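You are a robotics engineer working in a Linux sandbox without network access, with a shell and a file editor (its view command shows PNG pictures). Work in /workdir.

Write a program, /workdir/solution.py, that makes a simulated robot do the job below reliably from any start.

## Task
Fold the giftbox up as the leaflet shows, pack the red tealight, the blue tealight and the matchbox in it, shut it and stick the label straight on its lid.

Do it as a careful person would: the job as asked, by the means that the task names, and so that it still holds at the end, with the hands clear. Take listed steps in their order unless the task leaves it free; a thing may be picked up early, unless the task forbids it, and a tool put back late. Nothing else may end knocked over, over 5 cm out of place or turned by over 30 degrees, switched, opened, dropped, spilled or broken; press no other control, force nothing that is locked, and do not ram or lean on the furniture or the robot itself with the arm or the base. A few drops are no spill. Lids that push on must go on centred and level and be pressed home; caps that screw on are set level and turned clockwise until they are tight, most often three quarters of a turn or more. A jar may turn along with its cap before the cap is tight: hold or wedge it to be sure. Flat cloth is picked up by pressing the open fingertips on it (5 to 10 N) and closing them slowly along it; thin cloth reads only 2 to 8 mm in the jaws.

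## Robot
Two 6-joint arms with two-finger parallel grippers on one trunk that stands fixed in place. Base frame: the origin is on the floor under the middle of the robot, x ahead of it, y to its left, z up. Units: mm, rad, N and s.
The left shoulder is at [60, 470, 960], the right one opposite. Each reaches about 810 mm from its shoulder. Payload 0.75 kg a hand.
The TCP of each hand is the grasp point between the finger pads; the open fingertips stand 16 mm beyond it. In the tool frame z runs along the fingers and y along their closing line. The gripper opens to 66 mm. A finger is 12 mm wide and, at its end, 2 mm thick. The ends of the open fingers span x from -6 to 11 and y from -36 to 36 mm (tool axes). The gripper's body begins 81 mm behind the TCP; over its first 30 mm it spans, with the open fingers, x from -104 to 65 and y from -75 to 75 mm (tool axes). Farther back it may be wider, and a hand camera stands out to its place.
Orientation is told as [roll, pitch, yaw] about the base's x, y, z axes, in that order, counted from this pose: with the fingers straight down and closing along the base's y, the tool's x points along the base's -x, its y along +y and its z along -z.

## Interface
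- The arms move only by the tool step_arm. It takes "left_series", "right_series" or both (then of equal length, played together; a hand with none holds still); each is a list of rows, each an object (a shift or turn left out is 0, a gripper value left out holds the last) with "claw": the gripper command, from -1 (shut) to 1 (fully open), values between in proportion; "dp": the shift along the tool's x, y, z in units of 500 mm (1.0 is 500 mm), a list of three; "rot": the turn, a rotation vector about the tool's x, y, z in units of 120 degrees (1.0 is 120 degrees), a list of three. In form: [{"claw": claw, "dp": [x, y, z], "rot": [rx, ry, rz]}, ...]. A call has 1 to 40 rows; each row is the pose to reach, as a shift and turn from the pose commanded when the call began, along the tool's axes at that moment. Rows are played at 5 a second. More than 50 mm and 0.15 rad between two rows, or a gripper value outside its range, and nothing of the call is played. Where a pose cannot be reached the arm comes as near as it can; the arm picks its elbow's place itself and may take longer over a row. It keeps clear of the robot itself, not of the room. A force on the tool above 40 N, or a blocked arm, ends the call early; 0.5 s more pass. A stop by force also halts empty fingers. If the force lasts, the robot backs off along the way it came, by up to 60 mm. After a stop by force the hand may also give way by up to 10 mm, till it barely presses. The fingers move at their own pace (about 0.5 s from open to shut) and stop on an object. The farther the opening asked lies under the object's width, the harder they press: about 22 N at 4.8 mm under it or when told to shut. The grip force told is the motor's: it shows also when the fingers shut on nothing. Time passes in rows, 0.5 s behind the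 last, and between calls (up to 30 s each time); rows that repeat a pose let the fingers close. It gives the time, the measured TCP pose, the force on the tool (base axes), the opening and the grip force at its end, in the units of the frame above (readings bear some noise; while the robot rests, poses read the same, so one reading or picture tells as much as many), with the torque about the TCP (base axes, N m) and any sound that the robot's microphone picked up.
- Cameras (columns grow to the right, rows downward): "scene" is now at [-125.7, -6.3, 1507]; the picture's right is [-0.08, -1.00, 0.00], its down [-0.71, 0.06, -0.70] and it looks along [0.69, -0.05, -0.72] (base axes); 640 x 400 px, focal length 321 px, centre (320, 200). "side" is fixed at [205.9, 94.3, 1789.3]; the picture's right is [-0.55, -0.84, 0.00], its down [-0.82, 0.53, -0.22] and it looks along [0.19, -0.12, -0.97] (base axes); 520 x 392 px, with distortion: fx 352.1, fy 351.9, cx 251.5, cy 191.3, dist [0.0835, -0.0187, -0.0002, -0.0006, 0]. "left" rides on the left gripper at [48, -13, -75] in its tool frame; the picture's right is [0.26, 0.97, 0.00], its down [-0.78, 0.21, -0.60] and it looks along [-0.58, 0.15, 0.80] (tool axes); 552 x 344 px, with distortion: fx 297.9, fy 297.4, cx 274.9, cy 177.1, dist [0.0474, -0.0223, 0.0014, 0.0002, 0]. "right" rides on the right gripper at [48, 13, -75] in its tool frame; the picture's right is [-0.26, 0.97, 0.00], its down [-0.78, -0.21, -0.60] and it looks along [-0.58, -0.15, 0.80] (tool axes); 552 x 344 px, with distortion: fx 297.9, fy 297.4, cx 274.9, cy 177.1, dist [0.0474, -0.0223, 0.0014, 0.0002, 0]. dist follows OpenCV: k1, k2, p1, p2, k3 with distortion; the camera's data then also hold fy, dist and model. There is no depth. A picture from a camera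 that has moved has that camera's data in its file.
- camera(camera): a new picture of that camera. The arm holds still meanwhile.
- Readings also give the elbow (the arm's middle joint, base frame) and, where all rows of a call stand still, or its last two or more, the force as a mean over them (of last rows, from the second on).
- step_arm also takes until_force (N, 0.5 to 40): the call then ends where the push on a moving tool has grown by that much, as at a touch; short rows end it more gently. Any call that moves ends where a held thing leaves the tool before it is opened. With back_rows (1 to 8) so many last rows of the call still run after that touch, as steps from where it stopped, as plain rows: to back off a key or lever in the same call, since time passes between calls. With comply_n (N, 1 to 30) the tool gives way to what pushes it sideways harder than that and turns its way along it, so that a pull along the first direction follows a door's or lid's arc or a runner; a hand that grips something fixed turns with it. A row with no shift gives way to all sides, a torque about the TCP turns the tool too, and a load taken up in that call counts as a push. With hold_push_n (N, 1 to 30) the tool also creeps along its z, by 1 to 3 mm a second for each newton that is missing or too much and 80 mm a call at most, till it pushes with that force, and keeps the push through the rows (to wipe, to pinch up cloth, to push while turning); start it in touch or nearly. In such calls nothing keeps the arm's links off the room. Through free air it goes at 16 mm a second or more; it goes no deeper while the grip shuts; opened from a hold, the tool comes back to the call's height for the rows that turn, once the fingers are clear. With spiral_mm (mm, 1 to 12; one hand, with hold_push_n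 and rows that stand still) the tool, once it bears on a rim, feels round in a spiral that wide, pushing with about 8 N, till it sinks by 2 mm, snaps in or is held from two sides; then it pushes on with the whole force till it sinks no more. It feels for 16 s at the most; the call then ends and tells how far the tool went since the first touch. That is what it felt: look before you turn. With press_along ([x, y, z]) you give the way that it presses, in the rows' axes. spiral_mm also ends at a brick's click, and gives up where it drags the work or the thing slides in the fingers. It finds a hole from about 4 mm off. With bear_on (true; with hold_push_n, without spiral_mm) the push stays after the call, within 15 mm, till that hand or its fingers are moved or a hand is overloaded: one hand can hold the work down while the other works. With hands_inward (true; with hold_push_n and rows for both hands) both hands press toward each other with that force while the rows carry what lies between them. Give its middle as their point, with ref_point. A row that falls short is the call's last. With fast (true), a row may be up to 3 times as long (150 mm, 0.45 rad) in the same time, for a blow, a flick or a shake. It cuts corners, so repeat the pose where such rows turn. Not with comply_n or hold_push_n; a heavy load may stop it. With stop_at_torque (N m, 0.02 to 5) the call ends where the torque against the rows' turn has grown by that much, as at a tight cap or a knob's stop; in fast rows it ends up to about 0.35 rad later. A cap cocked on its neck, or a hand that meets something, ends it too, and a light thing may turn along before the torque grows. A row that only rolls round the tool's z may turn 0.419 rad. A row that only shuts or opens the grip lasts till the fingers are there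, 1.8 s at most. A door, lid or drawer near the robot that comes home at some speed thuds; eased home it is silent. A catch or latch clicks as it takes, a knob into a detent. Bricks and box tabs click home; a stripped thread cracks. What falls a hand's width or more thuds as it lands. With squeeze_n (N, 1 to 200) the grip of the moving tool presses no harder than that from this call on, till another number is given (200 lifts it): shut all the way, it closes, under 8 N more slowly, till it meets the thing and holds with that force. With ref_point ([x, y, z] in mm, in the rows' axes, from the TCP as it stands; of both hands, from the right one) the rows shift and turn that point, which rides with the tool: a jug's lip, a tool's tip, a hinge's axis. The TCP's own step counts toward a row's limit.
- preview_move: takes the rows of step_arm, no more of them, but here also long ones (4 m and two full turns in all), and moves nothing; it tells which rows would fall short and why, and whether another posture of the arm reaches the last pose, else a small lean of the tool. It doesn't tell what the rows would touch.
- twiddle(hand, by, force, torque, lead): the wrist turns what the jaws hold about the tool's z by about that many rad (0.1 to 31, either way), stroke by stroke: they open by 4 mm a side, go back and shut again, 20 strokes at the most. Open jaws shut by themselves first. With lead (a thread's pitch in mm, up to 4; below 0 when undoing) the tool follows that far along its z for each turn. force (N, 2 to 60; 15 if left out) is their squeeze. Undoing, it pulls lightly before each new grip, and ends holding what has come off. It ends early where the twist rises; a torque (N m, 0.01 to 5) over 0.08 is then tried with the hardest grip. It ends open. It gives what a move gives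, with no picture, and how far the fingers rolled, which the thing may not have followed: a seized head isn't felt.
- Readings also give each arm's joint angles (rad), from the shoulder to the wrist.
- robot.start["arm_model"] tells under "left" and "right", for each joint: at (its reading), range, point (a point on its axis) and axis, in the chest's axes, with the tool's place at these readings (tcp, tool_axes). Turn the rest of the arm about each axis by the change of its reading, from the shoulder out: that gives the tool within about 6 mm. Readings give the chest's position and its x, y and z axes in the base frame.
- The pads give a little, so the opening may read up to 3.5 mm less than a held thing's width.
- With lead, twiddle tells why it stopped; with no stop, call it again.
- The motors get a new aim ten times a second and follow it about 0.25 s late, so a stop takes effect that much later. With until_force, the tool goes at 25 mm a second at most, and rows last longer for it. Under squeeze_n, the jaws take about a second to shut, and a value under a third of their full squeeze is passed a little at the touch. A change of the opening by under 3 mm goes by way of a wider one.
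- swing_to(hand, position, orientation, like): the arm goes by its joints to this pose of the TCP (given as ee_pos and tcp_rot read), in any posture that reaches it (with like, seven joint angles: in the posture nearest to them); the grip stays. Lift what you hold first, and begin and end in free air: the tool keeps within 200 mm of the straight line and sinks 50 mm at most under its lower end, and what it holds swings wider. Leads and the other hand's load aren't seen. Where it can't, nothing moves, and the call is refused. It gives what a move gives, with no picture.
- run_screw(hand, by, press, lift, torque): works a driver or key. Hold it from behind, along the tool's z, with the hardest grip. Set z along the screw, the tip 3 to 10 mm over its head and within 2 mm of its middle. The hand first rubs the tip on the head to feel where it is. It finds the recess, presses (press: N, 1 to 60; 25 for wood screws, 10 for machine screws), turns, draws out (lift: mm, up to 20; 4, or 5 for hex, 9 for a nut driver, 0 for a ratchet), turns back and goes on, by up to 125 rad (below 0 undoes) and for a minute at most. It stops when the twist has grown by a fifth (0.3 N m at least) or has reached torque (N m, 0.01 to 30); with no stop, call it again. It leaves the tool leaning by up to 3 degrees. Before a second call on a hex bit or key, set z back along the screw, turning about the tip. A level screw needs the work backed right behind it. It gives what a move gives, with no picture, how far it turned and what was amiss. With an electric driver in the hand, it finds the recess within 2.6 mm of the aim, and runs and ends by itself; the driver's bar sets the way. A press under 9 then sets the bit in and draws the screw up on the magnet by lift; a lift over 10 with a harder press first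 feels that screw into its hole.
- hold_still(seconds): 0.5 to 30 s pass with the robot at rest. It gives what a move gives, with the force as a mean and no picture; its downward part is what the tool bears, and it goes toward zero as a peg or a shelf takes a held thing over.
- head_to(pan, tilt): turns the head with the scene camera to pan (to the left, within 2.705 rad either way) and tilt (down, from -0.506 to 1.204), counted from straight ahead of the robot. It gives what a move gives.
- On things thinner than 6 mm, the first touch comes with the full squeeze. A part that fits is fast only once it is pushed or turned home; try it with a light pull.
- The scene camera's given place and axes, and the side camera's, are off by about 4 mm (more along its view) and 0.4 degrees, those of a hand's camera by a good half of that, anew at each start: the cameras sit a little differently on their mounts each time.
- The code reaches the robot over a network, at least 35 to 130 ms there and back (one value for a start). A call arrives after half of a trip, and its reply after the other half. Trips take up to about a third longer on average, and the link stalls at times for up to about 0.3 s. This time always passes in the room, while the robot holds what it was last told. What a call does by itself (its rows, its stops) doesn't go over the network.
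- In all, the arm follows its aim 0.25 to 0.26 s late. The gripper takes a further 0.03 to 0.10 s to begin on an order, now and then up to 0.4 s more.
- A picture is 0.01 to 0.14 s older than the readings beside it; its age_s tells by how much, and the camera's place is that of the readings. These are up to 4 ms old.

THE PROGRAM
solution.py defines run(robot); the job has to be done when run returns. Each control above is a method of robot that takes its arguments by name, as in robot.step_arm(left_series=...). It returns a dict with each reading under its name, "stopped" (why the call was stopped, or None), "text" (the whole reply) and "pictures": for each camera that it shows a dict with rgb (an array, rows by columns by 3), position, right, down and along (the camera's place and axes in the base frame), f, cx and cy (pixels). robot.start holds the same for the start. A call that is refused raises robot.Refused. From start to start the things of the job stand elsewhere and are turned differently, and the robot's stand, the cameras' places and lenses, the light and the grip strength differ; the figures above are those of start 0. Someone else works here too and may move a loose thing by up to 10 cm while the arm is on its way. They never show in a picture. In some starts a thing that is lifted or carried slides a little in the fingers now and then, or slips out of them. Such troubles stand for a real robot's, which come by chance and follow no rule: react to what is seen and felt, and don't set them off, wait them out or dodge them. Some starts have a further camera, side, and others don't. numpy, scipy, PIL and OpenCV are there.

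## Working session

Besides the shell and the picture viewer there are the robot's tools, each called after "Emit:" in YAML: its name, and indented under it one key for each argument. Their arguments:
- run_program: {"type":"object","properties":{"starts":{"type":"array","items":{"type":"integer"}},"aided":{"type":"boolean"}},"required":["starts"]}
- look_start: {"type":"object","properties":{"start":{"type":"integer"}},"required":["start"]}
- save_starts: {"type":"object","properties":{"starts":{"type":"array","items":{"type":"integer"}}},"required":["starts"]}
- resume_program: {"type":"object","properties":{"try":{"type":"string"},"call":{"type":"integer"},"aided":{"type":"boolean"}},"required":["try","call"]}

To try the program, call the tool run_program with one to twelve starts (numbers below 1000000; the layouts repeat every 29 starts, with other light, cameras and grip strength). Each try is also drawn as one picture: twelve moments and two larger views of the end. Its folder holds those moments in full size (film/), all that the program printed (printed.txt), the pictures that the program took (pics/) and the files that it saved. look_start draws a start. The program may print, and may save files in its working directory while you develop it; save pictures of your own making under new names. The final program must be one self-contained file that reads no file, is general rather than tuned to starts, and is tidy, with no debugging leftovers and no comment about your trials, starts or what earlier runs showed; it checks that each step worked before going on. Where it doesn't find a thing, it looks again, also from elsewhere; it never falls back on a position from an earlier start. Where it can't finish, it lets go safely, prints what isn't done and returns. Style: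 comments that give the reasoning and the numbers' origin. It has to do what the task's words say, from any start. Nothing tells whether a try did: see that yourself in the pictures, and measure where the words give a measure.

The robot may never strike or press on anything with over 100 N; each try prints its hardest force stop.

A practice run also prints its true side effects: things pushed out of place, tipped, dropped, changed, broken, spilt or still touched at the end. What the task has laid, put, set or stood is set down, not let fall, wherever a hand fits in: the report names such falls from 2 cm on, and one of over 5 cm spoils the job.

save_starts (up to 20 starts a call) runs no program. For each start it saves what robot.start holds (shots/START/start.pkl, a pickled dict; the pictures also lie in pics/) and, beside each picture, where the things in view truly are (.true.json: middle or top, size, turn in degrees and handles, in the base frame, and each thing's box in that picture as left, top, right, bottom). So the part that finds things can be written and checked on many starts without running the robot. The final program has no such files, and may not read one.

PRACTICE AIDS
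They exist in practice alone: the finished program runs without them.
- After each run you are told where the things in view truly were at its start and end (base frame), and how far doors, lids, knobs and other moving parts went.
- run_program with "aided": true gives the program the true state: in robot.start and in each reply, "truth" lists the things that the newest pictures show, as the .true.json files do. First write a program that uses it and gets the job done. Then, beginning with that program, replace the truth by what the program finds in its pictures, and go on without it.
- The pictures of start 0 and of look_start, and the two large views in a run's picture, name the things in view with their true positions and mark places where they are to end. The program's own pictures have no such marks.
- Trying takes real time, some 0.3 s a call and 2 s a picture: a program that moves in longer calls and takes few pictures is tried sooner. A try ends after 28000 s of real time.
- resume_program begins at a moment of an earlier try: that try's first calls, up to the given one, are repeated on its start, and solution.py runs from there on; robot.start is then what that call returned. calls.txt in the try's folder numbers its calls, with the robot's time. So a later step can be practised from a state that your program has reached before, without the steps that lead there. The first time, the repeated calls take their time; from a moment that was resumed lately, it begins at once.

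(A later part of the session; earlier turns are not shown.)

```bash
cd /workdir/dev; cat p1_kin.py p2_arm.py p3_rig.py
```

```text
import cv2
import numpy as np
from scipy import ndimage
from scipy.spatial import ConvexHull
from scipy.spatial.transform import Rotation

DEG = np.pi / 180
LEFT, RIGHT = "left", "right"
HANDS = (LEFT, RIGHT)


# ---------------------------------------------------------------- rigid motions

def turn(v):
    """Rotation matrix of a rotation vector."""
    return cv2.Rodrigues(np.asarray(v, float))[0]


def turn_of(R):
    """Rotation vector of a rotation matrix."""
    return Rotation.from_matrix(R).as_rotvec()


def rx(a):
    c, s = np.cos(a), np.sin(a)
    return np.array([[1, 0, 0], [0, c, -s], [0, s, c]])


def ry(a):
    c, s = np.cos(a), np.sin(a)
    return np.array([[c, 0, s], [0, 1, 0], [-s, 0, c]])


def rz(a):
    c, s = np.cos(a), np.sin(a)
    return np.array([[c, -s, 0], [s, c, 0], [0, 0, 1]])


def frame(R=None, p=(0, 0, 0)):
    """4 x 4 pose from axes and origin."""
    T = np.eye(4)
    if R is not None:
        T[:3, :3] = R
    T[:3, 3] = p
    return T


def inverse(T):
    return frame(T[:3, :3].T, -T[:3, :3].T @ T[:3, 3])


def apply(T, points):
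    return np.asarray(points, float) @ T[:3, :3].T + T[:3, 3]


def shifted(T, d):
    return frame(T[:3, :3], T[:3, 3] + d)


def unit(v):
    v = np.asarray(v, float)
    return v / np.linalg.norm(v)


# ---------------------------------------------------------------- the arms' geometry
# Link lengths and joint directions are those of robot.start["arm_model"].

DOWN = np.diag([-1.0, 1.0, -1.0])        # tool axes at roll = pitch = yaw = 0
FLANGE = np.array([[0, 0, 1.0], [0, 1, 0], [-1, 0, 0]])
MIRROR = {LEFT: -1, RIGHT: 1}            # the left arm counts joints 1, 4 and 6 the other way
UPPER_ARM = np.array([60.0, 0, 300])
FOREARM, WRIST_TO_TCP = 300.0, 199.7
JOINT_MIN = np.array([-3.05, -1.81, 0.04, -3.05, -1.83, -3.05])
JOINT_MAX = np.array([3.05, 1.22, 3.10, 3.05, 2.19, 3.05])


def shoulder(hand):
    return np.array([60.0, -470.0 * MIRROR[hand], 960.0])


def links(hand, q):
    """Elbow, wrist, the six joint axes and the tool's axes at the joint angles q."""
    s = MIRROR[hand]
    R = rz(s * q[0]) @ ry(q[1])
    elbow = shoulder(hand) + R @ UPPER_ARM
    R = R @ ry(q[2] - np.pi / 2)
    wrist = elbow + FOREARM * R[:, 0]
    axes = [np.array([0, 0, s]), R[:, 1], R[:, 1], s * R[:, 0]]
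    R = R @ rx(s * q[3]) @ ry(q[4])
    axes += [R[:, 1], s * R[:, 0]]
    return elbow, wrist, np.array(axes), R @ rx(s * q[5]) @ FLANGE


def forward(hand, q):
    _, wrist, _, R = links(hand, q)
    return frame(R, wrist + WRIST_TO_TCP * R[:, 2])


def joints_for(hand, T):
    """Joint angles (elbow up, wrist bent down) for a tool pose; stretched out if it is too far."""
    s = MIRROR[hand]
    w = T[:3, 3] - WRIST_TO_TCP * T[:3, 2] - shoulder(hand)
    heading, r = np.arctan2(w[1], w[0]), np.hypot(w[0], w[1])
    d, upper = np.hypot(r, w[2]), np.linalg.norm(UPPER_ARM)
    rise = np.arctan2(w[2], r) + np.arccos(min(1, (upper ** 2 + d ** 2 - FOREARM ** 2) / (2 * upper * d)))
    q2 = np.pi / 2 - rise - np.arctan2(UPPER_ARM[0], UPPER_ARM[2])
    slope = np.arctan2(w[2] - upper * np.sin(rise), r - upper * np.cos(rise))
    M = (rz(heading) @ ry(-slope)).T @ T[:3, :3] @ FLANGE.T
    return np.array([s * heading, q2, np.pi / 2 - slope - q2, s * np.arctan2(M[1, 0], -M[2, 0]),
                     np.arccos(np.clip(M[0, 0], -1, 1)), s * np.arctan2(M[0, 1], M[0, 2])])


def gravity_torque(hand, q):
    """Torque (N m) of the arm's own weight at each joint, from rough link masses (kg)."""
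    elbow, wrist, axes, R = links(hand, q)
    base = shoulder(hand)
    masses = np.array([0.8, 0.32, 0.41, 0.12, 0.6])
    centres = np.array([base + 0.7 * (elbow - base), elbow + 0.35 * (wrist - elbow),
                        elbow + 0.87 * (wrist - elbow), wrist + 45 * R[:, 2],
                        wrist + 105 * R[:, 2] - 12 * R[:, 0]])
    torque = np.zeros(6)
    for j, pivot in ((1, base), (2, elbow), (3, wrist), (4, wrist), (5, wrist)):
        lever = masses[j - 1:] @ (centres[j - 1:] - pivot)
        torque[j] = 9.81e-3 * (lever[0] * axes[j, 1] - lever[1] * axes[j, 0])
    return torque


# ---------------------------------------------------------------- true poses and motion

TIP = np.array([3.8, 0.0, 16.0])         # middle of the shut fingertips' end, in tool axes


class Arm:
    """One arm: where it truly is, and what to command so that it truly gets somewhere.

    `error` says how the real arm differs from its readings: six joint zeros (rad), the shift
    (mm) and tilt (rad) of its foot, and the turn and shift of the camera on its mount.
    SPREAD is the size to expect of each.
    The motors lag their command by a sag under gravity and by a band of friction against the
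    way they last moved; both are added to the command, and trimmed from what is read.
    """

    SPREAD = np.r_[[3 * DEG] * 6, [10] * 3, [0.4 * DEG] * 2, [0.25 * DEG] * 3, 1.5, 1.5, 3.5]
    SAG = np.array([0, 0.15, 0.14, 0.6, 0.2, 0]) * DEG          # per N m
    GIVE = np.array([0.5, 0.15, 0.15, 0.65, 0.2, 1.5]) * DEG   # per N m of a load on the tool
    BAND = np.array([0.29, 0.72, 0.52, 0.21, 0.16, 0.36]) * DEG
    REVERSAL = 0.08 * DEG                # travel over which the friction is taken to turn round

    def __init__(self, hand):
        self.hand = hand
        self.error = np.zeros(len(self.SPREAD))
        self.mount = None                # the camera's nominal pose in tool axes
        self.band = self.BAND.copy()
        self.trim = np.zeros(6)
        self.drag = np.zeros(6)          # -1 to 1: which way each joint was last driven
        self.q = self.read = self.command = self.goal = None
        self.adrift = True               # the commanded pose is known only roughly
        self.opening, self.claw = 66.0, 1.0
        self.force, self.push = np.zeros(3), np.zeros(3)

    def take(self, reply):
        axes = Rotation.from_euler("xyz", reply[self.hand + "_tcp_rot"]).as_matrix() @ DOWN
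        self.read = frame(axes, reply[self.hand + "_ee_pos"])
        self.q = joints_for(self.hand, self.read)
        self.opening = reply[self.hand + "_opening"]
        self.force = np.array(reply.get(self.hand + "_mean force", reply[self.hand + "_contact_force"]))

    @property
    def foot(self):
        R, base = turn([*self.error[9:11], 0]), shoulder(self.hand)
        return frame(R, base - R @ base + self.error[6:9])

    def pose_at(self, q):
        return self.foot @ forward(self.hand, q + self.error[:6])

    @property
    def pose(self):
        return self.pose_at(self.q)

    def camera_at(self, q):
        return self.pose_at(q) @ self.mount @ frame(turn(self.error[11:14]), self.error[14:17])

    def reading_for(self, T):
        """The joint readings at which the tool truly has the pose T."""
        return joints_for(self.hand, inverse(self.foot) @ T) - self.error[:6]

    def command_for(self, q, push=(0, 0, 0)):
        """The pose to command so that the joints read q while the fingertips push with `push` (N)."""
        elbow, wrist, axes, R = links(self.hand, q)
        levers = wrist + (WRIST_TO_TCP + TIP[2]) * R[:, 2] - np.array([shoulder(self.hand)] * 2 + [elbow] + [wrist] * 3)
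        torque = np.cross(axes, levers) @ np.asarray(push, float) / 1000
        return forward(self.hand, q - self.SAG * gravity_torque(self.hand, q) + self.GIVE * torque
                       + self.trim + self.band * self.drag)

    def commands(self, path):
        """The commands that take the tool through a path of (true pose, claw, push)."""
        commands, before = [], self.q
        for T, _, push in path:
            q = self.reading_for(T)
            self.drag = np.clip(self.drag + (q - before) / self.REVERSAL, -1, 1)
            before = q
            commands.append(self.command_for(q, push))
        return commands

    def row(self, command, claw):
        step = inverse(self.command) @ command
        return {"dp": (step[:3, 3] / 500).tolist(), "rot": (turn_of(step[:3, :3]) / (120 * DEG)).tolist(),
                "claw": float(claw)}

    def learn(self, moved):
        """After a move through free air, put part of what is left over into trim and band."""
        miss = np.clip(self.reading_for(self.goal) - self.q, -0.6 * DEG, 0.6 * DEG)
        sure = (np.abs(moved) > 0.3 * DEG) & (np.abs(self.drag) > 0.99) & (moved * self.drag > 0)
        self.trim += 0.3 * miss * sure
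        self.band = np.clip(self.band + 0.1 * miss * self.drag * sure, 0.5 * self.BAND, 1.5 * self.BAND)


def rows_between(A, B, speed, most=0.12):
    """Rows needed from A to B. A row lasts 0.2 s; a turn counts like the way of the wrist, 200 mm away."""
    way = np.linalg.norm(apply(B, TIP) - apply(A, TIP))
    angle = np.linalg.norm(turn_of(A[:3, :3].T @ B[:3, :3]))
    return max(1, int(np.ceil(max(max(way, 200 * angle) / (0.2 * speed), angle / most) - 1e-6)))


def blend(A, B, share):
    """The pose that far from A to B, with the fingertips on a straight line."""
    R = A[:3, :3] @ turn(share * turn_of(A[:3, :3].T @ B[:3, :3]))
    return frame(R, (1 - share) * apply(A, TIP) + share * apply(B, TIP) - R @ TIP)


class Rig:
    """The robot, moved by true tool poses."""

    def __init__(self, robot):
        self.robot = robot
        self.arms = {hand: Arm(hand) for hand in HANDS}
        self.heard = ""
        self.take(robot.start)
        for arm in self.arms.values():
            arm.command, arm.goal = arm.read, arm.pose
            arm.mount = camera_mount(arm.hand, robot.start)

    def take(self, reply):
        self.reply = reply
        self.heard += reply["text"]
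        for arm in self.arms.values():
            arm.take(reply)

    def call(self, name, **arguments):
        reply = getattr(self.robot, name)(**arguments)
        if "left_ee_pos" in reply:
            self.take(reply)
        return reply

    def swing(self, hand, T):
        """Go by the joints to T. Afterwards the commanded pose is known exactly."""
        arm = self.arms[hand]
        q = arm.reading_for(T)
        arm.drag = np.sign(q - arm.q)
        command = arm.command_for(q)
        self.call("swing_to", hand=hand, position=command[:3, 3].tolist(), like=np.insert(q, 2, 0).tolist(),
                  orientation=Rotation.from_matrix(command[:3, :3] @ DOWN).as_euler("xyz").tolist())
        arm.command, arm.goal, arm.push, arm.adrift = command, T, np.zeros(3), False

    def play(self, paths, free=False, **options):
        """Play paths of (pose, claw, push) for one hand or both. Returns why it stopped early, or None."""
        arms, length = [self.arms[hand] for hand in paths], max(len(path) for path in paths.values())
        paths = [path + [path[-1]] * (length - len(path)) for path in paths.values()]
        before, rows = [arm.q for arm in arms], [[(arm.command, arm.claw) for arm in arms]]
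        for commands, keys in zip(zip(*[arm.commands(path) for arm, path in zip(arms, paths)]), zip(*paths)):
            last = rows[-1]
            parts = max(rows_between(A, B, 230, 0.14) for (A, _), B in zip(last, commands))
            rows += [[(blend(A, B, (k + 1) / parts), key[1]) for (A, _), B, key in zip(last, commands, keys)]
                     for k in range(parts)]
        for chunk in np.array_split(np.arange(1, len(rows)), (len(rows) + 38) // 40):
            reply = self.call("step_arm", **options, **{arm.hand + "_series": [arm.row(*rows[k][n]) for k in chunk]
                                                        for n, arm in enumerate(arms)})
            for arm, (command, claw) in zip(arms, rows[chunk[-1]]):
                arm.command, arm.claw = command, claw
            stopped = reply["stopped"] or ("out of reach" if "out of reach" in reply["text"] else None)
            if stopped:
                for arm in arms:
                    arm.command, arm.goal, arm.adrift = arm.read, arm.pose, True
                    arm.drag, arm.push = np.zeros(6), np.zeros(3)
                return stopped
        for arm, path, q in zip(arms, paths, before):
            arm.goal, _, arm.push = path[-1]
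            if free:
                arm.learn(arm.q - q)
        return None

    def move(self, keys, speed=150, free=False, **options):
        """keys: for each hand that moves, its keys. Both hands pass their n-th keys together.

        A key is a pose, (pose, claw) or (pose, claw, push); a claw of None stays as it is.
        """
        paths = {hand: [] for hand in keys}
        state = {hand: (self.arms[hand].goal, self.arms[hand].claw, self.arms[hand].push) for hand in keys}
        for n in range(max(len(k) for k in keys.values())):
            legs = {}
            for hand, its in keys.items():
                key = its[min(n, len(its) - 1)]
                B, claw, push = ((key if isinstance(key, tuple) else (key,)) + (None, None))[:3]
                legs[hand] = (B, state[hand][1] if claw is None else claw, np.zeros(3) if push is None else push)
            count = max(rows_between(state[hand][0], legs[hand][0], speed) for hand in keys)
            for hand, (B, to, harder) in legs.items():
                A, claw, push = state[hand]
                paths[hand] += [(blend(A, B, t), claw + (to - claw) * t, push + (harder - push) * t)
                                for t in np.arange(1, count + 1) / count]
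            state = legs
        return self.play(paths, free, **options)

    def miss(self, hand):
        arm = self.arms[hand]
        return apply(arm.goal, TIP) - apply(arm.pose, TIP)

    def settle(self, hands, within=1.0, tries=3):
        """In free air: nudge until the fingertips are within so many mm of their goal."""
        for _ in range(tries):
            late = [hand for hand in hands if np.linalg.norm(self.miss(hand)) > within]
            if not late:
                return
            for hand in late:
                arm = self.arms[hand]
                gap = arm.reading_for(arm.goal) - arm.q
                # A joint that stuck although it was driven that way needs a little more.
                arm.trim += 0.6 * np.clip(gap, -0.5 * DEG, 0.5 * DEG) * (gap * arm.drag > 0)
                arm.drag = np.zeros(6)
            self.play({hand: [(self.arms[hand].goal, self.arms[hand].claw, np.zeros(3))] * 2 for hand in late})
```

```bash
cd /workdir/dev; cat p4_shapes.py p5_strokes.py p6_sight.py
```

```text
# ---------------------------------------------------------------- the box's geometry
# Box axes: X to the right, Y toward the lid, Z up, from the middle of the floor panel, on the mat.
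# Outlines and creases (mm) are measured on the flat blank. The card is 2 mm thick and folds about
# its middle; a positive angle folds a panel toward the side that lies up.

CARD = 2.0


def both_sides(half):
    return half + [(-x, y) for x, y in half[::-1]]


def blank_panels():
    """name: (the panel it hangs on, a point of its crease, the way it points from there, outline)."""
    ear = [(113.5, 48), (151, 48), (155.5, 52), (155.5, 75.5), (132, 90.2), (113.5, 91.5)]
    panels = {
        "floor": (None, (0, 0), (0, 1), both_sides([(116, -46), (116, 46)])),
        "front": ("floor", (0, -46), (0, -1), both_sides([(113.3, -46), (113.3, -93)])),
        "back": ("floor", (0, 46), (0, 1), both_sides([(113.3, 46), (113.3, 93)])),
        "lid": ("back", (0, 92.5), (0, 1), both_sides([(108, 92.5), (108, 183)])),
        "tuck": ("lid", (0, 183), (0, 1), both_sides([(104, 183), (104, 207), (101, 214), (97, 219.5),
                                                      (92, 223), (85, 225)]))}
    for s in (-1, 1):
        for name, parent, x, outline in (
                ("outer", "floor", 116, [(116, -47), (163, -47), (163, 47), (116, 47)]),
                ("top", ("outer", s), 163, [(163, -44), (168, -44), (168, 44), (163, 44)]),
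                ("inner", ("top", s), 168, [(168, -44), (213.4, -40.8), (213.4, 40.8), (168, 44)]),
                ("front ear", "front", 113.5, [(x, -y) for x, y in ear]),
                ("back ear", "back", 113.5, ear),
                ("wing", "lid", 107.5, [(107.5, 95), (118, 98), (128, 105.5), (137.5, 117), (147, 133.5),
                                        (147, 165), (107.5, 178.8)])):
            panels[name, s] = (parent, (s * x, 0), (s, 0), [(s * x, y) for x, y in outline])
    return panels


PANELS = blank_panels()


def panel_poses(angles, box=np.eye(4)):
    """For each panel, the motion that takes it from the flat blank to these angles (degrees)."""
    poses = {}
    for name, (parent, point, way, _) in PANELS.items():
        pivot = np.array([*point, CARD / 2])
        R = turn(angles.get(name, 0) * DEG * np.array([way[1], -way[0], 0.0]))
        poses[name] = (box if parent is None else poses[parent]) @ frame(R, pivot - R @ pivot)
    return poses


def along_outline(outline, step):
    """Points at most `step` apart round an outline."""
    corners = np.array(outline, float)
    return np.vstack([np.linspace(a, b, int(np.ceil(np.linalg.norm(b - a) / step)), endpoint=False)
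                      for a, b in zip(corners, np.roll(corners, -1, 0))])


def panel_points(outline, step=7.0):
    """Points in a panel's middle plane: close together on its rim, a grid within."""
    corners = np.array(outline, np.float32)
    low, high = corners.min(0), corners.max(0)
    grid = [(x, y) for x in np.arange(low[0] + step / 2, high[0], step) for y in np.arange(low[1] + step / 2, high[1], step)
            if cv2.pointPolygonTest(corners, (float(x), float(y)), True) > 2]
    flat = np.vstack([along_outline(outline, 3.0), np.reshape(grid, (-1, 2))])
    return np.c_[flat, np.full(len(flat), CARD / 2)]


PANEL_POINTS = {name: panel_points(panel[3]) for name, panel in PANELS.items()}


# ---------------------------------------------------------------- the hand's geometry
# Convex parts in tool axes (mm), from the robot's description and the hand's look in the cameras.

def block(xs, ys, zs):
    return np.array([(x, y, z) for x in xs for y in ys for z in zs], float)


class Convex:
    def __init__(self, corners):
        self.corners = np.asarray(corners, float)
        self.planes = np.unique(ConvexHull(self.corners).equations.round(5), axis=0).astype(np.float32)

    def distance(self, points):
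        """How far points lie outside (never more than truly); below zero inside."""
        return (self.planes[:, :3] @ points.T + self.planes[:, 3:]).max(0)


# The finger on the +y side when shut, by its cross-sections; the other is its mirror image.
FINGER = Convex(np.vstack([block((-1, 8.5), (0, 2), [16]), block((-19, 19), (3.5, 22), [-35]),
                           block((-28, 28), (5, 26), [-55, -80])]))
BODY = {hand: [Convex(block((-30, 30), (-76, 76), (-103, -77))),                    # the fingers' rail
               Convex(block((-35, 32), (-38, 38), (-215, -100))),                   # motor and wrist
               Convex(block((-112, -25), (-28, 28), (-143, -96))),                  # the big camera
               Convex(block((25, 67), 13 * MIRROR[hand] + np.array([-13, 13]), (-98, -72)))]
        for hand in HANDS}


def finger_distance(points, opening):
    folded = points.copy()
    folded[:, 1] = np.abs(folded[:, 1]) - opening / 2
    return FINGER.distance(folded)


def body_distance(hand, points):
    return np.min([part.distance(points) for part in BODY[hand]], 0)


def hand_corners(hand, opening):
    finger = FINGER.corners + [0, opening / 2, 0]
    return np.vstack([finger, finger * [1, -1, 1]] + [part.corners for part in BODY[hand]])


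# ---------------------------------------------------------------- placing a finger on a panel

def orient(lean_x, lean_y, spin):
    """Tool axes in box axes: the hand leans toward +X and +Y and is spun about itself (degrees).

    With no spin the jaws close along X and the big camera is on the side of the lid.
    """
    return turn(np.array([-lean_y, lean_x, 0.0]) * DEG) @ rz(spin * DEG) @ np.array([[0, -1, 0], [-1, 0, 0], [0, 0, -1.0]])


def lean_of(R):
    """The inverse of orient."""
    tilt = np.cross([0, 0, 1], -R[:, 2])
    tilt *= np.arccos(np.clip(-R[2, 2], -1, 1)) / max(np.linalg.norm(tilt), 1e-9)
    rest = turn(-tilt) @ R @ orient(0, 0, 0).T
    return np.array([tilt[1], -tilt[0], np.arctan2(rest[1, 0], rest[0, 0])]) / DEG


def tip_of(opening=0, finger=0):
    """Middle of the end of the finger on the tool's +y (1) or -y (-1) side, or of both (0)."""
    return TIP + [0, finger * (opening / 2 + 1), 0]


def tip_at(point, lean, opening=0, finger=0):
    R = orient(*lean)
    return frame(R, np.asarray(point, float) - R @ tip_of(opening, finger))


def claw_for(opening):
    return opening / 33 - 1                  # the jaws open to 66 mm


def touch(pose, name, spot, lean, opening=0, finger=0, side=-1):
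    """The tool pose at which a finger just touches a panel near `spot` (a point of the flat blank).

    `side` is -1 for the face that lay on the mat, 1 for the other. The fingers are wedges, so the
    flank may meet the panel's rim before the end meets its face.
    """
    away = side * pose[:3, 2]
    T = tip_at(apply(pose, [*spot, CARD / 2 + side]), lean, opening, finger)
    way = T[:3, :3].T @ away
    back = 4.5 * abs(way[0]) + (1 if finger else 2) * abs(way[1])       # half the size of the end
    rim = along_outline(PANELS[name][3], 2.0)
    rim = apply(inverse(T) @ pose, np.c_[rim, np.full(len(rim), CARD / 2 + side)])
    for s in (finger,) if finger else (-1, 1):
        rate = -FINGER.planes[:, :3] @ (way * [1, s, 1]) + 1e-6
        reach = -(FINGER.planes[:, :3] @ (rim * [1, s, 1] - [0, opening / 2, 0]).T + FINGER.planes[:, 3:]) / rate[:, None]
        leaves, enters = reach[rate > 0].min(0), reach[rate < 0].max(0)
        back = max(back, leaves[leaves > enters].max(initial=0))
    return shifted(T, away * back)


def lean_at(leans, angle):
    """The lean at an angle of a stroke, from a table {angle: lean}."""
    return np.array([np.interp(angle, list(leans), column) for column in zip(*leans.values())])


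# ---------------------------------------------------------------- seeing

MAT = 748.0                              # height of the green board's top over the floor


def camera_pose(picture):
    axes = Rotation.from_matrix(np.array([picture["right"], picture["down"], picture["along"]]).T)
    return frame(axes.as_matrix(), picture["position"])


def sample(image, uv, border=0):
    """An image's values at the pixel positions uv (rows by columns by 2)."""
    return cv2.remap(image, uv.astype(np.float32), None, cv2.INTER_LINEAR, borderValue=border)


class View:
    """One picture, sorted by colour. `place()` gives the camera's pose by the present calibration.

    log(R B / G^2) hardly changes with light or colour cast: it is 0.35 on the pink card, -0.6 on
    the green mat, 1.3 on the red tealight and 0 on all that is white, grey or black.
    """

    def __init__(self, picture, place):
        self.place = place
        self.lens = np.array([picture["f"], picture.get("fy", picture["f"])])
        self.centre = np.array([picture["cx"], picture["cy"]])
        self.dist = np.array(picture.get("dist", np.zeros(5)), float)
        self.rgb = cv2.GaussianBlur(picture["rgb"].astype(np.float32), (0, 0), 0.7)
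        red, green, blue = np.log(self.rgb + 3).transpose(2, 0, 1)
        self.magenta, self.warmth = red + blue - 2 * green, red - blue
        least = np.interp(self.rgb[..., 0], [235, 250], [0.17, 0.06])                   # overexposed card pales
        self.card = (self.magenta > least) & (self.magenta < 0.8) & (self.rgb[..., 0] > 80)
        self.blind = (self.rgb.max(2) < 95) & (self.magenta > -0.25) & ~self.card       # robot, feeder
        self.slope = np.dstack([cv2.Sobel(self.rgb[..., 0], cv2.CV_32F, 1 - k, k) / 8 for k in (0, 1)])

    def pixels(self, points):
        """Where points, given in the camera's axes, show in the picture."""
        x, y = np.moveaxis(np.clip(points[..., :2] / np.maximum(points[..., 2:], 1), -1.6, 1.6), -1, 0)
        k1, k2, p1, p2, k3 = self.dist
        r = np.minimum(x * x + y * y, 1.6)                  # the lens model holds within the picture only
        gain = 1 + r * (k1 + r * (k2 + r * k3))
        return np.stack([x * gain + 2 * p1 * x * y + p2 * (r + 2 * x * x),
                         y * gain + 2 * p2 * x * y + p1 * (r + 2 * y * y)], -1) * self.lens + self.centre

    def project(self, points):
        return self.pixels(apply(inverse(self.place()), points))

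    def rays(self, uv):
        flat = cv2.undistortPoints(((uv - self.centre) / self.lens).reshape(-1, 1, 2), np.eye(3), self.dist)
        return np.c_[flat[:, 0], np.ones(len(flat))]

    def hide(self, solid):
        """Disregard what a convex solid (corners in the camera's axes) covers."""
        points = np.vstack([np.linspace(a, b, 8) for a in solid for b in solid])
        uv = self.pixels(points[points[:, 2] > 8])
        mask = cv2.fillConvexPoly(np.zeros(self.card.shape, np.uint8), cv2.convexHull(uv.astype(np.int32)), 1)
        mask = (cv2.dilate(mask, np.ones((13, 13), np.uint8)) > 0) & (self.rgb.max(2) < 125)
        self.blind |= mask
        self.card &= ~mask

    def find_edges(self, uv, normal, reach, fits):
        """From each point, the way along its normal to the nearest edge that `fits` (nan if none).

        `fits` is given a function that samples an image so many pixels beyond the candidates.
        """
        steps = np.arange(-reach - 1, reach + 2)
        line = uv[:, None] + steps[:, None] * normal[:, None]
        slope = sample(self.slope, line)
        across = np.abs((slope * normal[:, None]).sum(2))
        good = (across > 0.8 * np.linalg.norm(slope, axis=2)) & (across > 1.5 + 0.012 * sample(self.rgb, line)[..., 0])
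        good &= fits(lambda image, by, border=0: sample(image.astype(np.float32), line + by * normal[:, None], border))
        before, peak, after = across[:, :-2], across[:, 1:-1], across[:, 2:]
        good = good[:, 1:-1] & (peak > before) & (peak >= after)
        good &= peak > 0.4 * ndimage.maximum_filter1d(peak * good, 9, axis=1)
        exact = steps[1:-1] + 0.5 * (before - after) / np.minimum(before - 2 * peak + after, -1e-6)
        best = np.where(good, np.abs(exact), np.inf).argmin(1)
        rows = np.arange(len(uv))
        return np.where(good[rows, best], exact[rows, best], np.nan)

    def sight_planes(self, uv, normal):
        """Normals of the planes through the camera and the edges that run through uv."""
        planes = np.cross(self.rays(uv), self.rays(uv + normal @ [[0, 1], [-1, 0]]))
        return planes * self.lens[0] / np.linalg.norm(planes[:, :2], axis=1)[:, None]


def rim_samples():
    """Points 4 mm apart on all panels' rims: the panel's number, the point, the way outward."""
    rows = []
    for number, (_, _, _, outline) in enumerate(PANELS.values()):
        corners = np.array(outline, float)
        for a, b in zip(corners, np.roll(corners, -1, 0)):
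            count = int(np.linalg.norm(b - a) / 4)
            outward = unit([b[1] - a[1], a[0] - b[0]]) if count else np.zeros(2)
            outward *= np.sign(outward @ (a - corners.mean(0)))
            rows += [(number, *(a + (b - a) * (k + 0.5) / count), *outward) for k in range(count)]
    rows = np.array(rows)
    x, y = np.abs(rows[:, 1]), rows[:, 2]
    rows = rows[~((x < 13) & (y < -90)) & ~((x > 210) & (np.abs(y) < 13))]       # the thumb notch, the tabs
    flat = np.zeros(len(rows))
    return rows[:, 0].astype(int), np.c_[rows[:, 1:3], flat], np.c_[rows[:, 3:5], flat]


NAMES = list(PANELS)
RIM_PANEL, RIM_POINT, RIM_OUTWARD = rim_samples()
PANEL_SIDES = [ConvexHull(panel[3]).equations for panel in PANELS.values()]


class Box:
    """The giftbox as last seen: `place` (x, y, yaw) on the mat and the angles of its creases."""

    def __init__(self, place):
        self.place = np.array(place, float)
        self.folds = np.zeros(len(NAMES))

    def __getitem__(self, name):
        return self.folds[NAMES.index(name)]

    def __setitem__(self, name, angle):
        self.folds[NAMES.index(name)] = angle

    @property
    def angles(self):
        return dict(zip(NAMES, self.folds))

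    @property
    def frame(self):
        return frame(rz(self.place[2]), [*self.place[:2], MAT])

    def poses(self):
        return np.array(list(panel_poses(self.angles, self.frame).values()))

    def edges(self, view):
        """Rim points that the view can show: panel, point, pixel, normal, and if card lies behind."""
        poses = inverse(view.place()) @ self.poses()
        R, origin = poses[RIM_PANEL, :3, :3], poses[RIM_PANEL, :3, 3]
        point, outward = np.einsum("nij,nj->ni", R, RIM_POINT) + origin, np.einsum("nij,nj->ni", R, RIM_OUTWARD)
        along = np.cross(R[:, :, 2], outward)
        aside = np.cross(along, point)
        aside *= (np.sign((aside * outward).sum(1) + 1e-9) / np.linalg.norm(aside, axis=1))[:, None]
        # Of the card's two faces, the one whose rim shows farther out makes the edge.
        upper = CARD * ((aside * R[:, :, 2]).sum(1) > 0)[:, None]
        point = point + upper * R[:, :, 2]
        uv = view.pixels(point)
        normal = (view.pixels(point + along) - uv) @ [[0, 1], [-1, 0]]
        length = np.linalg.norm(normal, axis=1)
        normal *= (np.sign(((view.pixels(point + aside) - uv) * normal).sum(1)) / np.maximum(length, 1e-9))[:, None]
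        beyond = point + 2.5 * aside
        first = np.full(len(point), np.inf)                 # depth of the first card on the ray just beyond the rim
        for pose, sides in zip(poses, PANEL_SIDES):
            eye, ray = -pose[:3, 3] @ pose[:3, :3], beyond @ pose[:3, :3]
            share = (CARD / 2 - eye[2]) / np.where(np.abs(ray[:, 2]) < 1e-6, 1e-6, ray[:, 2])
            hit = ((eye[:2] + share[:, None] * ray[:, :2]) @ sides[:, :2].T + sides[:, 2]).max(1) < 0.5
            flush = np.abs(eye[2] + point @ pose[:3, 2] - CARD / 2) < 4      # the card runs on: no edge shows
            first = np.where(hit & (share > 0), np.minimum(first, share * point[:, 2] * ~flush), first)
        keep = (point[:, 2] > 30) & (first > point[:, 2] + 9) & (length * point[:, 2] > 0.25 * view.lens[0])
        keep &= (uv > 5).all(1) & (uv < np.array(view.card.shape[::-1]) - 6).all(1)
        return RIM_PANEL[keep], (RIM_POINT + upper * [0, 0, 1])[keep], uv[keep], normal[keep], np.isfinite(first[keep])

    def match(self, view, reach):
        """Pair the rim points with edges in the picture."""
        panel, point, uv, normal, backed = self.edges(view)
        if not len(uv):
            return Match(view, panel, point, point, np.zeros(0), np.zeros(0), np.zeros(0, bool))

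        def fits(at):
            return ((at(view.card, -2.5) > 0.6) & (at(view.blind, 3, 1) < 0.3)
                    & ((at(view.card, 2.5) > 0.5) == backed[:, None]))

        way = view.find_edges(uv, normal, reach, fits)
        hidden = sample(view.blind.astype(np.float32), uv[:, None] + np.array([[-3], [3]]) * normal[:, None]).max(1) > 0.3
        # Card against card shows only by shading, and by either face's rim: it counts for less.
        weight = np.where(backed, 0.3, 1.0)
        planes = view.sight_planes(uv + np.nan_to_num(way)[:, None] * normal, normal)
        return Match(view, panel, point, planes, weight * np.isfinite(way), weight * ~hidden, backed)


class Match:
    """Model points and the planes of sight that they should lie in."""

    def __init__(self, view, panel, point, planes, weight, expected, backed):
        self.view, self.panel, self.point, self.planes = view, panel, point, planes
        self.weight, self.expected, self.backed = weight, expected, backed

    def misses(self, poses):
        """In pixels."""
        poses = (inverse(self.view.place()) @ poses)[self.panel]
        seen = np.einsum("nij,nj->ni", poses[:, :3, :3], self.point) + poses[:, :3, 3]
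        return (seen * self.planes).sum(1) / seen[:, 2]


def fit(model, views, unknowns, reaches=(20, 12, 6, 4, 3)):
    """Adjust unknowns until the model's edges lie on the pictures' edges.

    An unknown is (array, expected value, spread); the array is changed in place, except where
    the spread is 0. Returns the last matches.
    """
    free = [(array, k, mean[k], spread[k]) for array, mean, spread in unknowns for k in np.flatnonzero(spread)]
    for reach in reaches:
        matches = [model.match(view, reach) for view in views]
        # Neighbouring points share their errors, so ten of them count as one of 1 px.
        weight = np.concatenate([match.weight for match in matches]) / 10

        def misses():
            poses = model.poses()
            return np.concatenate([match.misses(poses) for match in matches])

        miss, slopes = misses(), []
        for array, k, _, spread in free:
            array[k] += 0.01 * spread
            slopes.append((misses() - miss) / 0.01)
            array[k] -= 0.01 * spread
        slopes = np.array(slopes)
        off, step = np.array([(array[k] - mean) / spread for array, k, mean, spread in free]), np.zeros(len(free))
        for scale in np.array([1, 0.5, 0.3, 0.3]) * reach:
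            weighted = slopes * weight / (1 + ((miss + step @ slopes) / scale) ** 2)
            step = -np.linalg.solve(weighted @ slopes.T + np.eye(len(free)), weighted @ miss + off)
        for (array, k, _, spread), change in zip(free, step):
            array[k] += change * spread
    return matches


def agreement(model, matches, within=1.5):
    """The share of the edges that should show which do show where the model has them."""
    poses = model.poses()
    found = sum((match.weight * (np.abs(match.misses(poses)) < within)).sum() for match in matches)
    return found / max(sum(match.expected.sum() for match in matches), 10)


def from_above(view, image, height, x, y, border=0):
    """An image laid on the level plane at `height`: rows follow the base's x, columns its y."""
    grid = np.stack(np.meshgrid(x, y, [height], indexing="ij"), -1)[:, :, 0]
    return sample(image.astype(np.float32), view.project(grid), border)


def find_blank(view):
    """The flat blank, by sliding its shape over the card-coloured part of the table, or None."""
    cell = 4.0
    x, y = np.arange(0, 900, cell), np.arange(-600, 600, cell)
    seen = from_above(view, np.where(view.card, 1, np.where(view.blind, 0, -1)), MAT + CARD, x, y)
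    best = (0, None)
    for yaw in np.arange(-180, 180, 4) * DEG:
        shape = np.zeros((141, 141), np.float32)
        for _, _, _, outline in PANELS.values():
            cv2.fillConvexPoly(shape, np.rint(np.array(outline) @ rz(yaw)[1::-1, :2].T / cell + 70).astype(np.int32), 1)
        scores = cv2.matchTemplate(seen, 2 * shape - cv2.dilate(shape, np.ones((9, 9))), cv2.TM_CCORR) / shape.sum()
        row, column = np.unravel_index(scores.argmax(), scores.shape)
        if scores.max() > best[0]:
            best = (scores.max(), (x[row + 70], y[column + 70], yaw))
    if best[0] < 0.6:
        return None
    box = Box(best[1])
    fit(box, [view], [(box.place, box.place.copy(), np.array([10, 10, 5 * DEG]))], (6, 4, 3, 2))
    return box


def hand_view(arm, picture):
    q = arm.q.copy()
    view = View(picture, lambda: arm.camera_at(q))
    finger = np.maximum(FINGER.corners, [-99, -99, -55]) + [0, arm.opening / 2, 0]
    for side in (1, -1):
        view.hide(apply(inverse(arm.mount), finger * [1, side, 1]))
    return view


def camera_mount(hand, reply):
    """The hand camera's pose in tool axes, as the robot tells it."""
    axes = Rotation.from_euler("xyz", reply[hand + "_tcp_rot"]).as_matrix() @ DOWN
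    return frame(axes.T @ camera_pose(reply["pictures"][hand])[:3, :3], [47.8, 12.8 * MIRROR[hand], -74.4])
```

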